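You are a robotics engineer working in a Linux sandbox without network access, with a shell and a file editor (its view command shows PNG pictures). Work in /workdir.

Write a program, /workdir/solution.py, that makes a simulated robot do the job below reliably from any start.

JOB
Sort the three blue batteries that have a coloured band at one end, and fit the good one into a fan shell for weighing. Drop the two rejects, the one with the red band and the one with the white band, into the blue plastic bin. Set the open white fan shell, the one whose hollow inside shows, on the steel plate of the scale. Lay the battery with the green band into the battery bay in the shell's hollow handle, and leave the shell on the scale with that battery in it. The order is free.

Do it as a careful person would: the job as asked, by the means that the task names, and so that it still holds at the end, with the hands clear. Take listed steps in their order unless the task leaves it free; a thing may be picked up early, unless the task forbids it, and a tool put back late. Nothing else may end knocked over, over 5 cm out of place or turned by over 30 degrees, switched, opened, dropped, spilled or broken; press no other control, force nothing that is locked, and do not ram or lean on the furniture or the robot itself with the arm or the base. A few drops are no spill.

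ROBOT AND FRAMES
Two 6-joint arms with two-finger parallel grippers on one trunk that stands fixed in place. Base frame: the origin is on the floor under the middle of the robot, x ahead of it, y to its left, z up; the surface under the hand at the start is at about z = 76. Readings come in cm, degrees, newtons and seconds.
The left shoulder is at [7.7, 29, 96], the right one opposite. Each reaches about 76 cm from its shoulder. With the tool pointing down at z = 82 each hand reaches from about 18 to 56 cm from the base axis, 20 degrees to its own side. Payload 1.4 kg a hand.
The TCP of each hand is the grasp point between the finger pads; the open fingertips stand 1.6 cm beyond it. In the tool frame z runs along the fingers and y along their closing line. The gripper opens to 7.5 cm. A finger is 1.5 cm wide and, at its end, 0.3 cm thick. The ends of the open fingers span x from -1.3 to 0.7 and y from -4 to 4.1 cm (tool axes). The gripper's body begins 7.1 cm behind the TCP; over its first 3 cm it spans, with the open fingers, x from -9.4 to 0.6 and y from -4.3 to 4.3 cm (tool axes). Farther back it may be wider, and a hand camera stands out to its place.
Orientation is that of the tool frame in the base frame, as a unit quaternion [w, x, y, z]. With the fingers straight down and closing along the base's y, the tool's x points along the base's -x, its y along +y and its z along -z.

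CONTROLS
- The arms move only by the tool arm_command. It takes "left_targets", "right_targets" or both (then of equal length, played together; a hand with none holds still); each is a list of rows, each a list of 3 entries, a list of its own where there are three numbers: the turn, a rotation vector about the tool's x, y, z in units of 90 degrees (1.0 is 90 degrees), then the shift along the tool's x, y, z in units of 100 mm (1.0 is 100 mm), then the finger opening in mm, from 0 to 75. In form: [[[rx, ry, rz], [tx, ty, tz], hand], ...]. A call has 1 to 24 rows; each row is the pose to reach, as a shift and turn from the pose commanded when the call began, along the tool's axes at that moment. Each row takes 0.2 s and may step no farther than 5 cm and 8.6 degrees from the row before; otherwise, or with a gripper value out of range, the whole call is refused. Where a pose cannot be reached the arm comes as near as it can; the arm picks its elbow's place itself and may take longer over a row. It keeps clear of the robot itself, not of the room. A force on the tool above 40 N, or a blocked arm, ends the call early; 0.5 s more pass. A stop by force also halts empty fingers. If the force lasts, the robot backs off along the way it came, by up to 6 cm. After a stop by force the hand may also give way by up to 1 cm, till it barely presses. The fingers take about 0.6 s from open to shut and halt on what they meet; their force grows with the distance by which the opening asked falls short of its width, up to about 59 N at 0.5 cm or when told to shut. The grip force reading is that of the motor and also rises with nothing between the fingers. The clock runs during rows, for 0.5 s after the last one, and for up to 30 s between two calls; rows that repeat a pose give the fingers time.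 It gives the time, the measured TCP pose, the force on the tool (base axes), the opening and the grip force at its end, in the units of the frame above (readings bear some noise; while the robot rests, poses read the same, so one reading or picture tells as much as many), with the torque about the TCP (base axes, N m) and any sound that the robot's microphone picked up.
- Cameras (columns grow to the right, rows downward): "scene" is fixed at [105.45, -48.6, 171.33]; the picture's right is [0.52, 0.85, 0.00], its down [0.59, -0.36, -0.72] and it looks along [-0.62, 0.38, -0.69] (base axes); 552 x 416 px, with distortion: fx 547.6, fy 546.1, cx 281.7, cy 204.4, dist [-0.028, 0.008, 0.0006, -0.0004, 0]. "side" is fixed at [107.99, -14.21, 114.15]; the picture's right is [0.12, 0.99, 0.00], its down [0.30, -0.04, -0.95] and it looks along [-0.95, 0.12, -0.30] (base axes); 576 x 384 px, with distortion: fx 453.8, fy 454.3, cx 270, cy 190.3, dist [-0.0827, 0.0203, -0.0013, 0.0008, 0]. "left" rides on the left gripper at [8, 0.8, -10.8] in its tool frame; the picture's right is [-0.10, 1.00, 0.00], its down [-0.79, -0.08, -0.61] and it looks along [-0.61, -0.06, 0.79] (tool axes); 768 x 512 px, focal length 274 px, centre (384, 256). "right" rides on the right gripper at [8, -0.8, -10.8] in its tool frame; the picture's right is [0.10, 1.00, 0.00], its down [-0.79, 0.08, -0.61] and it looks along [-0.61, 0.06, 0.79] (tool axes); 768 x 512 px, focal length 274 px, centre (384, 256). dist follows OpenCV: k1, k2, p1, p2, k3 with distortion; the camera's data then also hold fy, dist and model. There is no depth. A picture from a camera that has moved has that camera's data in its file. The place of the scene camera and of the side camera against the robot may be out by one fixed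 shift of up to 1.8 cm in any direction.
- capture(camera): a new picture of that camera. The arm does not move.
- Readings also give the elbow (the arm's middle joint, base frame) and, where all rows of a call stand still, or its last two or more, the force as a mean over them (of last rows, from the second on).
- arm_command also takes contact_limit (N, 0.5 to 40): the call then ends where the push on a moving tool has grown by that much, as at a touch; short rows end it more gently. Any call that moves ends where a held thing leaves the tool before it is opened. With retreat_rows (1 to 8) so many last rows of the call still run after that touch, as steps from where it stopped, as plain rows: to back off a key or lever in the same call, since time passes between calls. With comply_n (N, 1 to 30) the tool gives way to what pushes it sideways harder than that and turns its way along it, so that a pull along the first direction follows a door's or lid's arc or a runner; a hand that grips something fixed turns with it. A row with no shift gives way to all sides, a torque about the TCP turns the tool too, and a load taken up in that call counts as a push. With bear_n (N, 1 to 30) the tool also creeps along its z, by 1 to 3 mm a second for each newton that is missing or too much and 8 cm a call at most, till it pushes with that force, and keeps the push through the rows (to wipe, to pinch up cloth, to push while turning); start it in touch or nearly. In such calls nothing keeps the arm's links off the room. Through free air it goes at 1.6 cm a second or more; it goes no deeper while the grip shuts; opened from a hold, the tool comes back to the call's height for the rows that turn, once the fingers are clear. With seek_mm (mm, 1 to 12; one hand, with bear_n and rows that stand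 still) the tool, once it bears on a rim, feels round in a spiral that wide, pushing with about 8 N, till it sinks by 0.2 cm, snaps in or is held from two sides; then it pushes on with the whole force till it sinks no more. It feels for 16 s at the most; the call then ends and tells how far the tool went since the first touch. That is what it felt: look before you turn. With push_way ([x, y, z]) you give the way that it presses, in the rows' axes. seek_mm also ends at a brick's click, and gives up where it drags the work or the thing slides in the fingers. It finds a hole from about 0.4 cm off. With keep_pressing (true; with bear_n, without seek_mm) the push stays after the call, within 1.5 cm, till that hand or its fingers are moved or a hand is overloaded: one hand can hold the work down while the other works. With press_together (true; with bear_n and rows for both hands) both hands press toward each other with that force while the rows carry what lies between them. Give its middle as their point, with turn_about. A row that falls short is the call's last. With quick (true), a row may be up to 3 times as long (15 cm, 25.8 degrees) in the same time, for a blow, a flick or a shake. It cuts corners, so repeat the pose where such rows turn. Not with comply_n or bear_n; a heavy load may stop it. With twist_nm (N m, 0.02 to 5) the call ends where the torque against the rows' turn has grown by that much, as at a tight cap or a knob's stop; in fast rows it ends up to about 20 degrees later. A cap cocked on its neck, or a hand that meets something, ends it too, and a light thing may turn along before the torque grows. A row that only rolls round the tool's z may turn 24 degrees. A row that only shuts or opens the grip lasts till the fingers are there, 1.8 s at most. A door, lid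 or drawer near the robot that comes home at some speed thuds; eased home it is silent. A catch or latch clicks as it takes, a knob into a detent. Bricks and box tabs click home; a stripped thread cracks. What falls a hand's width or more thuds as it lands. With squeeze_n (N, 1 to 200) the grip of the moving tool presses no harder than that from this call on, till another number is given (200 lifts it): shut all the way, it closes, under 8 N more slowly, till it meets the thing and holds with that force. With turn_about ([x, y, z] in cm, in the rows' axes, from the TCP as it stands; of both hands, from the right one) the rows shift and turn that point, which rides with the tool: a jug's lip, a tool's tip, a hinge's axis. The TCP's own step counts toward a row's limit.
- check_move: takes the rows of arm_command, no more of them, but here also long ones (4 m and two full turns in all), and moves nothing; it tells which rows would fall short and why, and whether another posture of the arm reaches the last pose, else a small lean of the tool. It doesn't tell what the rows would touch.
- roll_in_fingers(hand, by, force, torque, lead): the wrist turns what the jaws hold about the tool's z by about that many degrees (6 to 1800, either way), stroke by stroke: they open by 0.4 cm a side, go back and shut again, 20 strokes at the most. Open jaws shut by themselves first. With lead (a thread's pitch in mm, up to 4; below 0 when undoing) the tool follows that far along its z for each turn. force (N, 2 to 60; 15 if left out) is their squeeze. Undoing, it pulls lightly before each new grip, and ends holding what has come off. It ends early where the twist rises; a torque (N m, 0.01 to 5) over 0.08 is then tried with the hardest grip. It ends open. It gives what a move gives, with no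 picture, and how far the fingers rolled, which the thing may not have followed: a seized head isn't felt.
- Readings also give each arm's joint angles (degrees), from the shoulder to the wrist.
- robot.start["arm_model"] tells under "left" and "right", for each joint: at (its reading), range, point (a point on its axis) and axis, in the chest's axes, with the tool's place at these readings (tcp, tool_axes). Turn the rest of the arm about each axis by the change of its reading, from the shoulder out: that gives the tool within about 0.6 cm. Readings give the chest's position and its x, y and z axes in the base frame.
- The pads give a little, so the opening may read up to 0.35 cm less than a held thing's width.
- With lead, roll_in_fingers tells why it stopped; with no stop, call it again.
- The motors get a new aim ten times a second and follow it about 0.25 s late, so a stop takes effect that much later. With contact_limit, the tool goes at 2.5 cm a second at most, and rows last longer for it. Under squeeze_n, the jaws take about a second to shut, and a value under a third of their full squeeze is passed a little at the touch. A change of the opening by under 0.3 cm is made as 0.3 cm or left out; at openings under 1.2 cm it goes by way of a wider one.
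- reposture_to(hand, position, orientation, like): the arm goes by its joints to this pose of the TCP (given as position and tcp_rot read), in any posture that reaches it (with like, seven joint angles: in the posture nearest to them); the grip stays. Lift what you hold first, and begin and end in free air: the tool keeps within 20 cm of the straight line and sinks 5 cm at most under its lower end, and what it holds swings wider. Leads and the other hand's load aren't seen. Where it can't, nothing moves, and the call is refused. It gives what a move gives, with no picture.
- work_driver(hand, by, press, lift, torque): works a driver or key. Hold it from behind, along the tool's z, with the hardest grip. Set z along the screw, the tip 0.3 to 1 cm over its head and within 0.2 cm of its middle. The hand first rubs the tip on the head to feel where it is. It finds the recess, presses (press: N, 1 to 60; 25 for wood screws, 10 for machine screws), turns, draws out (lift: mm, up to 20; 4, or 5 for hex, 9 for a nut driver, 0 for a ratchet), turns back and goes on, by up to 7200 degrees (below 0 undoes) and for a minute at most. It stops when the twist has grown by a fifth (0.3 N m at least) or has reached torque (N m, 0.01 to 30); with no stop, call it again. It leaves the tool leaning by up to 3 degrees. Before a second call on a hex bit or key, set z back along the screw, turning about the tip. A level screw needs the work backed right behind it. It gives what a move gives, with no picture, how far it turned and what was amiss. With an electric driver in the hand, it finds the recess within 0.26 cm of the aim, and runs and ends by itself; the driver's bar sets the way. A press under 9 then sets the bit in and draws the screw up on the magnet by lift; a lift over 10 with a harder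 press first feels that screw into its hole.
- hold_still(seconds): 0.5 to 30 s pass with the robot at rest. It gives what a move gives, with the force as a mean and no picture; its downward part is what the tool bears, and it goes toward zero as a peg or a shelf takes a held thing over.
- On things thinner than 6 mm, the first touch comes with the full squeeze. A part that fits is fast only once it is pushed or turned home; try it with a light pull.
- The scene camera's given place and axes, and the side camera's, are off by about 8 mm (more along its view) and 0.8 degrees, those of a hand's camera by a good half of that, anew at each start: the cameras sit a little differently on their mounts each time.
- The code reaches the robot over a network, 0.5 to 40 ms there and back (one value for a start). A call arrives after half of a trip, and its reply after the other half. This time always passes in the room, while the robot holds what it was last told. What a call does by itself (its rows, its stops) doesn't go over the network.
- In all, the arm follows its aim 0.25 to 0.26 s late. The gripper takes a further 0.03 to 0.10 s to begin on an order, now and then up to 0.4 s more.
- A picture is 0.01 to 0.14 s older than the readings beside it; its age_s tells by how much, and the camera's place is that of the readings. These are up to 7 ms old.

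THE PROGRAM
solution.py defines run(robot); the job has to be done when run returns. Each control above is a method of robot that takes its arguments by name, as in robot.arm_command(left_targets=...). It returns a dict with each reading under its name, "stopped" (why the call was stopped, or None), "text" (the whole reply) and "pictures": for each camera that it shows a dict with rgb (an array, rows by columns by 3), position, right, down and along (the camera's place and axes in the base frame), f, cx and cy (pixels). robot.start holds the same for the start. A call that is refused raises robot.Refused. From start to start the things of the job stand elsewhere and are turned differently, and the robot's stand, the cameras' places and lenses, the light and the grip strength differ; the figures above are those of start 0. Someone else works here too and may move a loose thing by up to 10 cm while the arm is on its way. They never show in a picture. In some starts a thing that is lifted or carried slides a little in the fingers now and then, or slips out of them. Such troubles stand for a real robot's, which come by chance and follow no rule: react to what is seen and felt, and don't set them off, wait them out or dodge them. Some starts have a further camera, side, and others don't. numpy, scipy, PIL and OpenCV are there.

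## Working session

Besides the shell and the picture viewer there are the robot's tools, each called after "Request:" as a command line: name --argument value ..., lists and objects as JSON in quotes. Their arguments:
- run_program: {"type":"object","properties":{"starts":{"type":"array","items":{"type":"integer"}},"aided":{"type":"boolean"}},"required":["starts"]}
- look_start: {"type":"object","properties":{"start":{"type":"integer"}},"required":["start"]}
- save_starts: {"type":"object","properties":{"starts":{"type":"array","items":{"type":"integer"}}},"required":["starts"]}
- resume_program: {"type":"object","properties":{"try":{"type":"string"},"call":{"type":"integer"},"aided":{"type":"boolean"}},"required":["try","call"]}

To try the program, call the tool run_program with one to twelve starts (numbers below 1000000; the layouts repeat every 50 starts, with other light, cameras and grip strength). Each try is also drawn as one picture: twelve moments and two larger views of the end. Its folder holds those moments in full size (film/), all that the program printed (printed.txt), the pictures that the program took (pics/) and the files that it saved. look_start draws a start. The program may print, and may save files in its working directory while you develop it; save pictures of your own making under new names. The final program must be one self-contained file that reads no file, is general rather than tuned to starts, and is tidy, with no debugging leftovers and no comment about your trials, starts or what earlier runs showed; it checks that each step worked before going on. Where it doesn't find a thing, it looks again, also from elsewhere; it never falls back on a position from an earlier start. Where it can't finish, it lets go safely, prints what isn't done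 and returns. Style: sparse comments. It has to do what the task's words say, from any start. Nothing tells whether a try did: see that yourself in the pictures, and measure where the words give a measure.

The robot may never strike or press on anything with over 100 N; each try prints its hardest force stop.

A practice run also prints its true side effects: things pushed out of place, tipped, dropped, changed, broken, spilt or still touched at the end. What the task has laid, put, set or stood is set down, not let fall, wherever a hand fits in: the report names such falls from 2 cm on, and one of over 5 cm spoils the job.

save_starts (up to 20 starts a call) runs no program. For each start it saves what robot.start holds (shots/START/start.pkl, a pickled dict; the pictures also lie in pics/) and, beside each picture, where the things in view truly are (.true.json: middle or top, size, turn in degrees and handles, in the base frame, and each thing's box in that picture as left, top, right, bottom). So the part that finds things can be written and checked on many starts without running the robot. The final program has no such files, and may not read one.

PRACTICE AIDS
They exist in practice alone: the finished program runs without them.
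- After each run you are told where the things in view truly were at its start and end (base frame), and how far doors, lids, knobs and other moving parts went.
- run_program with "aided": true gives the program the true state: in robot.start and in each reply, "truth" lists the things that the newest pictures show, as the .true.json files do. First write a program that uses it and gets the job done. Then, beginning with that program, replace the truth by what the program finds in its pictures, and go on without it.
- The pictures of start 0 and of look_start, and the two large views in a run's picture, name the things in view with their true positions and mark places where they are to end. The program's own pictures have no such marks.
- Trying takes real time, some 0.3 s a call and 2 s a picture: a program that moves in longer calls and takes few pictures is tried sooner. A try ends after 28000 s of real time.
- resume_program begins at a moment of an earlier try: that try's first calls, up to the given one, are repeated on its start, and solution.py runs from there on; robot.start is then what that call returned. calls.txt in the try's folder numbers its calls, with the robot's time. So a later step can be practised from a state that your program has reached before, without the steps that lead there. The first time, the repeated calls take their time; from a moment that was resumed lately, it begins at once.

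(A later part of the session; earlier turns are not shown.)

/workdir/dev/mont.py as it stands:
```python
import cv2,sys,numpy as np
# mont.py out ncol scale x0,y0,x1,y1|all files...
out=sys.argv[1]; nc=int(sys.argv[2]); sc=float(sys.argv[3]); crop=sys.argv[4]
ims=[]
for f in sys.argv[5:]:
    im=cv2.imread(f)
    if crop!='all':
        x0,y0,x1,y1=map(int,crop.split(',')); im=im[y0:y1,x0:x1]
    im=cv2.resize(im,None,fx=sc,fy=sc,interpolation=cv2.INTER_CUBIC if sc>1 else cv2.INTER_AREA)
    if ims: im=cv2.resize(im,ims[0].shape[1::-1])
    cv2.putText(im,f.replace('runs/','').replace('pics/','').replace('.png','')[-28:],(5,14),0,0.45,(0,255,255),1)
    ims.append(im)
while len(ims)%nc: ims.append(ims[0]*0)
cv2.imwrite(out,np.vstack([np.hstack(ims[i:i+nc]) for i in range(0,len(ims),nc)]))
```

Request:
run_program --starts '[27]' --aided true

```text
start 27: the program ran to its end; ended at 123 s after 97 calls; force stops 0; side effects: none; picture: runs/007_start27/film.png
truly, at the start (base frame, cm): red-ringed battery middle [23.9, 11.4, 76.9], turned 67.0 degrees; parts bin middle [43.8, 24.5, 79.3], turned -110.0 degrees; white-ringed battery middle [27.2, 2.4, 76.9], turned 116.0 degrees; fan shell middle [46.7, -6.0, 77.3], turned 79.0 degrees; bench scale pan top [37.8, -27.0, 77.8], turned -90.0 degrees; green-ringed battery middle [27.2, -12.2, 76.9], turned 141.0 degrees; battery bay top [46.0, -6.5, 76.2], turned 79.0 degrees; white-ringed battery plug middle [19.2, 10.5, 76.1], turned -42.0 degrees; red-ringed battery plug middle [24.8, 20.4, 76.2], turned -90.0 degrees; green-ringed battery plug middle [19.3, -12.2, 76.1], turned -94.0 degrees; battery lead middle [19.2, 11.5, 74.6]; bench scale middle [36.0, -27.0, 76.9], turned -90.0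 degrees; battery lead middle [28.1, 23.0, 76.2]; battery lead middle [17.6, -6.1, 75.4]; bench scale tare button middle [27.4, -32.5, 77.9], slid to -0.0 (shut 0.0, open 0.2); fan wheel middle [47.4, 1.0, 77.2], turned to 0.0 degrees (shut 0.0, open 360.0)
truly, at the end (base frame, cm): red-ringed battery middle [43.6, 23.9, 77.3], turned 28.0 degrees; parts bin middle [43.8, 24.5, 79.3], turned -110.0 degrees; white-ringed battery middle [43.4, 26.4, 78.4], turned 117.0 degrees; fan shell middle [37.8, -27.0, 79.1], turned 98.0 degrees; bench scale pan top [37.8, -27.0, 77.8], turned -90.0 degrees; green-ringed battery middle [37.3, -27.6, 78.9], turned -81.0 degrees; battery bay top [37.3, -27.7, 78.0], turned 98.0 degrees; battery lead middle [38.1, 34.5, 82.6]; white-ringed battery plug middle [38.4, 32.3, 82.5], turned -75.0 degrees; battery lead middle [28.4, -35.6, 78.2]; bench scale tare button middle [27.4, -32.5, 77.9], slid to -0.0 (shut 0.0, open 0.2); green-ringed battery plug middle [18.9, -42.6, 75.9], turned -178.0 degrees; bench scale middle [36.0, -27.0, 76.9], turned -90.0 degrees; coiled-lead battery middle [36.1, -54.0, 77.3], turned 0.0 degrees; coiled-lead battery middle [34.6, -56.1, 77.3], turned 180.0 degrees; coiled-lead battery middle [33.7, -58.1, 77.3], turned 0.0 degrees
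truly, parts that move: bench scale tare button slides from 0 (shut) to 2 (open) mm: -0 at the start, -0 to -0 on the way, -0 at the end; fan wheel turns from 0 (shut) to 360 (open) degrees: 0 at the start, 0 to 0.2 on the way, 0.2 at the end
```

View /workdir/runs/007_start27/film.png

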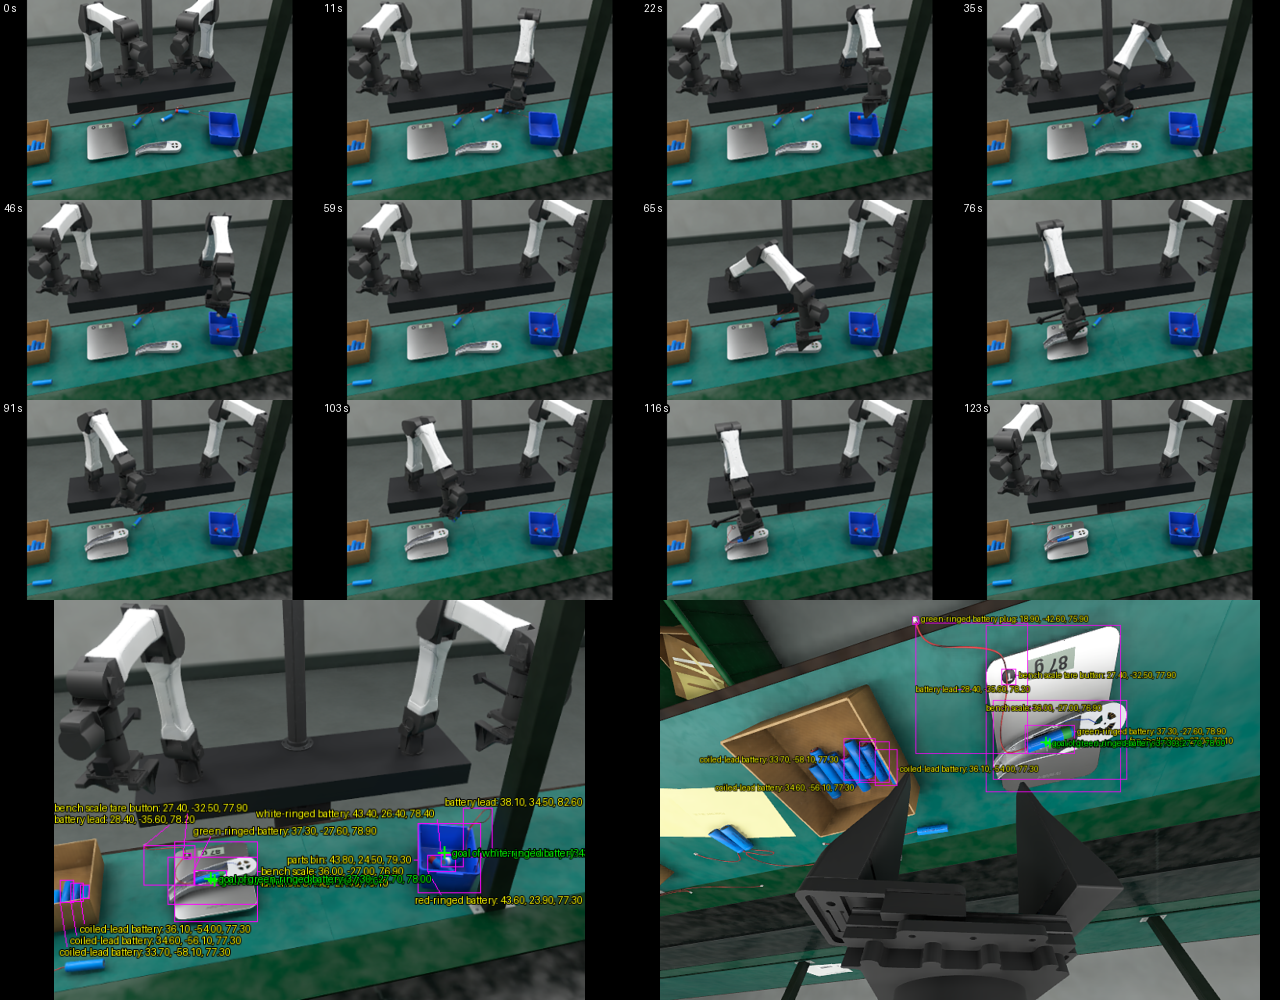

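```bash
cd /workdir; sed -n '/== weigh_shell/,$p' runs/007_start27/trace.txt | cut -c1-190; ls runs/007_start27/pics | grep png | tr '\n' ' '
```

```text
[41 54s] == weigh_shell
[41 54s] == pick shell
[41 54s] grasp shell right cost 0.4 (0.93 0.59 2.15 y-179.7) lean 5 side -3 at (47.87 -6.38 76.03 y80.9)
[42 58s]  travel left (29.00 40.00 100.00 y-160.0) lean -0 side 0 off [0.2, 0.0, -0.2]
[43 63s]  travel right (46.84 -6.07 87.14 y-98.8) lean 5 side -3 off [0.0, 0.0, 0.3]
[44 63s]   sight shell (46.93 -6.36 75.78 y79.7) sh 0.99 su 0.98 tilt [0.5, 0.8] tool-in [0.28, 0.1, 11.66] TRUE [46.7, -6.0, 77.3] y79.0 t0
[44 63s] grasp shell right cost 0.3 (0.93 0.59 2.15 y-179.7) lean 5 side -3 at (46.93 -6.36 75.78 y79.7)
[45 65s]    move (46.35 -5.60 80.92 y-100.1) err [0.39, -0.01, 0.32] trail [-0.43, 0.0, -0.62] F [5.2, 2.9, 0.7]
[46 65s]   sight shell (46.78 -6.10 75.83 y79.8) sh 0.97 su 0.96 tilt [0.2, 0.8] tool-in [0.47, 0.13, 5.41] TRUE [46.7, -6.0, 77.3] y79.0 t0
[48 67s]    move (46.34 -5.11 78.28 y-100.0) err [-0.08, 0.05, -0.24] trail [-0.17, -0.09, -0.36] F [0.1, -0.1, 0.2]
[49 67s]   sight shell (46.81 -6.11 75.87 y79.8) sh 0.95 su 0.94 tilt [0.0, 0.8] tool-in [0.93, 0.73, 2.17] TRUE [46.7, -6.0, 77.3] y79.0 t0
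[50 70s]    grip 0 gap 5.22
[52 72s]    move (46.12 -5.16 81.93 y-100.0) err [-0.03, 0.01, 0.05] trail [0.34, 0.31, 1.04] F [-0.3, -0.1, -2.5]
[53 72s]   hold shell [1.14, -0.5, 1.98] x-axis [-1.0, 0.01, 0.08] z [-0.09, -0.04, -1.0] gap 5.22 fit [0.78, 0.95] TRUE [46.4, -6.0, 81.3] y80.0 t1
[53 72s] == bring scale
[54 75s]  travel right (38.36 -26.25 82.58 y-80.5) lean 5 side -2 off [-0.0, -0.1, -0.3]
[55 75s]   hold shell [1.11, -0.51, 1.98] x-axis [-1.0, 0.01, 0.08] z [-0.08, -0.04, -1.0] gap 5.22 fit [0.78, 0.93] TRUE [39.0, -27.0, 82.0] y99.0 t1
[55 75s]   sight scale (35.96 -27.14 75.77 y0.3) sh 0.57 su 1.00 tilt [-0.4, 1.1] tool-in [2.38, 0.79, 6.53] TRUE [36.0, -27.0, 76.9] y-90.0 t0
[57 77s]    move (37.01 -26.30 80.62 y-80.0) err [0.09, 0.05, 0.07] trail [0.1, 0.11, 0.1] F [1.7, -0.4, -0.8]
[62 82s]    borne [0.31, 0.19, -0.14] trail [-0.12, -0.03, -0.69]
[63 84s]    grip 7.5 gap 7.5
[64 85s]    move (37.29 -26.97 88.53 y-79.7) err [-0.54, 0.06, -1.21] trail [0.18, -0.06, 0.43] F [0.2, 0.7, -2.3]
[65 85s]   sight shell (38.15 -27.18 77.38 y100.3) sh 0.97 su 0.84 tilt [0.4, 1.6] tool-in [0.52, 1.33, 9.94] TRUE [38.0, -26.8, 79.1] y100.0 t0
[65 85s] == fit_battery
[65 85s] == pick green
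[65 85s] grasp green right cost 0.1 (0.50 0.00 1.05 y-0.0) lean -0 side 0 at (28.25 -12.94 77.12 y141.7)
[67 92s]  travel right (27.86 -12.63 87.17 y141.7) lean -0 side 0 off [0.1, 0.0, -0.1]
[68 92s]   sight green (27.06 -12.81 76.77 y141.6) sh 1.00 su 0.98 tilt [0.6, 0.6] tool-in [-0.61, -0.77, 10.31] TRUE [27.2, -12.2, 76.9] y141.0 t0
[68 92s] grasp green right cost 0.1 (0.50 0.00 1.05 y-0.0) lean -0 side 0 at (27.06 -12.81 76.77 y141.6)
[69 94s]    move (26.70 -12.53 80.82 y141.6) err [-0.05, 0.01, 0.34] trail [-0.1, -0.06, -0.25] F [0.4, -1.5, -0.3]
[70 94s]   sight green (27.15 -12.60 76.87 y142.8) sh 1.00 su 0.98 tilt [2.0, 2.6] tool-in [0.45, 0.23, 4.29] TRUE [27.2, -12.2, 76.9] y141.0 t0
[71 95s]    move (26.76 -12.31 78.22 y142.8) err [-0.03, -0.06, -0.01] trail [-0.07, 0.0, -0.24] F [-1.1, -0.4, 1.6]
[72 95s]   sight green (27.21 -12.49 76.85 y142.4) sh 1.00 su 0.93 tilt [2.2, 2.9] tool-in [0.45, 0.2, 1.36] TRUE [27.2, -12.2, 76.9] y141.0 t0
[74 97s]    move (26.81 -12.18 77.90 y142.4) err [0.01, 0.01, -0.14] trail [0.22, 0.18, 0.06] F [0.4, 0.4, 0.2]
[75 97s]   sight green (27.22 -12.40 76.91 y142.7) sh 1.00 su 0.89 tilt [2.4, 3.2] tool-in [0.46, 0.06, 0.85] TRUE [27.2, -12.2, 76.9] y141.0 t0
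[77 99s]    move (26.82 -12.10 77.96 y142.7) err [0.1, 0.12, 0.06] trail [0.15, 0.09, 0.17] F [-2.0, -1.5, 0.5]
[78 99s]   sight green (27.17 -12.44 76.93 y142.9) sh 1.00 su 0.93 tilt [2.5, 3.3] tool-in [0.48, -0.22, 1.09] TRUE [27.2, -12.2, 76.9] y141.0 t0
[79 101s]    grip 0 gap 1.77
[80 103s]    move (26.84 -12.00 82.07 y143.0) err [-0.03, -0.07, -0.33] trail [0.26, 0.18, 0.45] F [-0.5, -0.4, -1.9]
[81 103s]   hold green [-0.44, 0.05, 1.1] x-axis [1.0, -0.0, -0.03] z [-0.03, 0.0, -1.0] gap 1.77 fit [0.61, 0.93] TRUE [27.2, -12.1, 80.5] y142.0 t5
[81 103s] == bring shell
[83 109s]  travel right (37.84 -28.54 83.07 y-79.8) lean 2 side 0 off [-0.3, 0.1, -0.1]
[84 109s]   hold green [-0.58, -0.05, 1.13] x-axis [1.0, 0.01, -0.0] z [-0.0, 0.0, -1.0] gap 1.77 fit [0.59, 0.89] TRUE [37.5, -27.6, 82.0] y-81.0 t10
[84 109s]   sight shell (38.09 -27.10 77.43 y100.3) sh 0.51 su 0.85 tilt [0.1, 0.9] tool-in [-1.25, 0.79, 5.58] TRUE [38.0, -26.8, 79.1] y100.0 t0
[86 111s]    move (37.71 -28.58 81.57 y-79.1) err [0.1, 0.08, -0.02] trail [-0.09, -0.08, -0.16] F [-0.6, -0.6, 0.7]
[87 111s]   hold green [-0.46, -0.07, 0.93] x-axis [1.0, 0.0, -0.05] z [-0.05, -0.0, -1.0] gap 1.77 fit [0.57, 0.96] TRUE [37.7, -27.8, 80.5] y-81.0 t9
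[87 111s]   sight shell (38.07 -26.89 77.42 y100.6) sh 0.50 su 0.91 tilt [-0.1, 0.8] tool-in [-1.54, 0.55, 4.13] TRUE [38.0, -26.8, 79.1] y100.0 t0
[89 113s]    move (37.65 -28.29 80.58 y-79.4) err [0.07, -0.05, 0.04] trail [-0.24, -0.03, -0.4] F [-0.2, 1.5, 2.3]
[90 113s]   hold green [-0.34, -0.09, 0.79] x-axis [1.0, -0.0, -0.1] z [-0.1, 0.0, -1.0] gap 1.77 fit [0.54, 0.92] TRUE [37.7, -27.5, 79.6] y-80.0 t10
[90 113s]   sight shell (38.08 -27.00 77.42 y100.2) sh 0.50 su 0.90 tilt [-0.0, 1.2] tool-in [-1.25, 0.59, 3.2] TRUE [38.0, -26.8, 79.1] y100.0 t0
[91 114s]    move (37.62 -28.32 80.40 y-80.1) err [-0.02, -0.01, 0.01] trail [-0.21, -0.02, -0.42] F [-3.2, 0.9, 1.9]
[92 114s]   hold green [-0.43, -0.03, 0.97] x-axis [1.0, 0.0, -0.06] z [-0.06, -0.0, -1.0] gap 1.77 fit [0.59, 0.93] TRUE [37.6, -27.4, 79.5] y-81.0 t12
[92 114s]   sight shell (38.03 -27.01 77.40 y100.2) sh 0.50 su 0.89 tilt [0.2, 0.7] tool-in [-1.22, 0.66, 3.01] TRUE [38.0, -26.8, 79.1] y100.0 t0
[93 116s]    grip 2.4 gap 2.37
[94 117s]    move (37.80 -28.96 86.36 y-80.3) err [-0.61, -0.0, -0.97] trail [0.38, 0.01, 0.57] F [0.7, 0.3, -0.7]
[95 118s]    grip 7.5 gap 7.5
[97 123s]  travel right (29.00 -40.00 100.00 y160.0) lean -0 side 0 off [0.0, 0.3, -0.4]
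[97 123s] cpu 7.232139344999999
000_left.png 000_right.png 000_scene.png 000_side.png 004_left.png 006_left.png 009_left.png 012_left.png 017_left.png 019_left.png 027_left.png 029_left.png 032_left.png 034_left.png 039_left.png 042_left.png 050_left.png 054_right.png 057_right.png 060_right.png 065_right.png 067_right.png 079_right.png 083_right.png 085_right.png 087_right.png 091_right.png 094_right.png 098_right.png 102_right.png 105_right.png 108_right.png 110_right.png 115_right.png 
```

```bash
cd /workdir; P=runs/007_start27/pics; python3 dev/mont.py dev/a.png 3 1.0 180,60,600,400 $P/102_right.png $P/105_right.png $P/110_right.png $P/115_right.png $P/019_left.png $P/042_left.png $P/050_left.png $P/029_left.png $P/067_right.png
```

```text
(no output)
```

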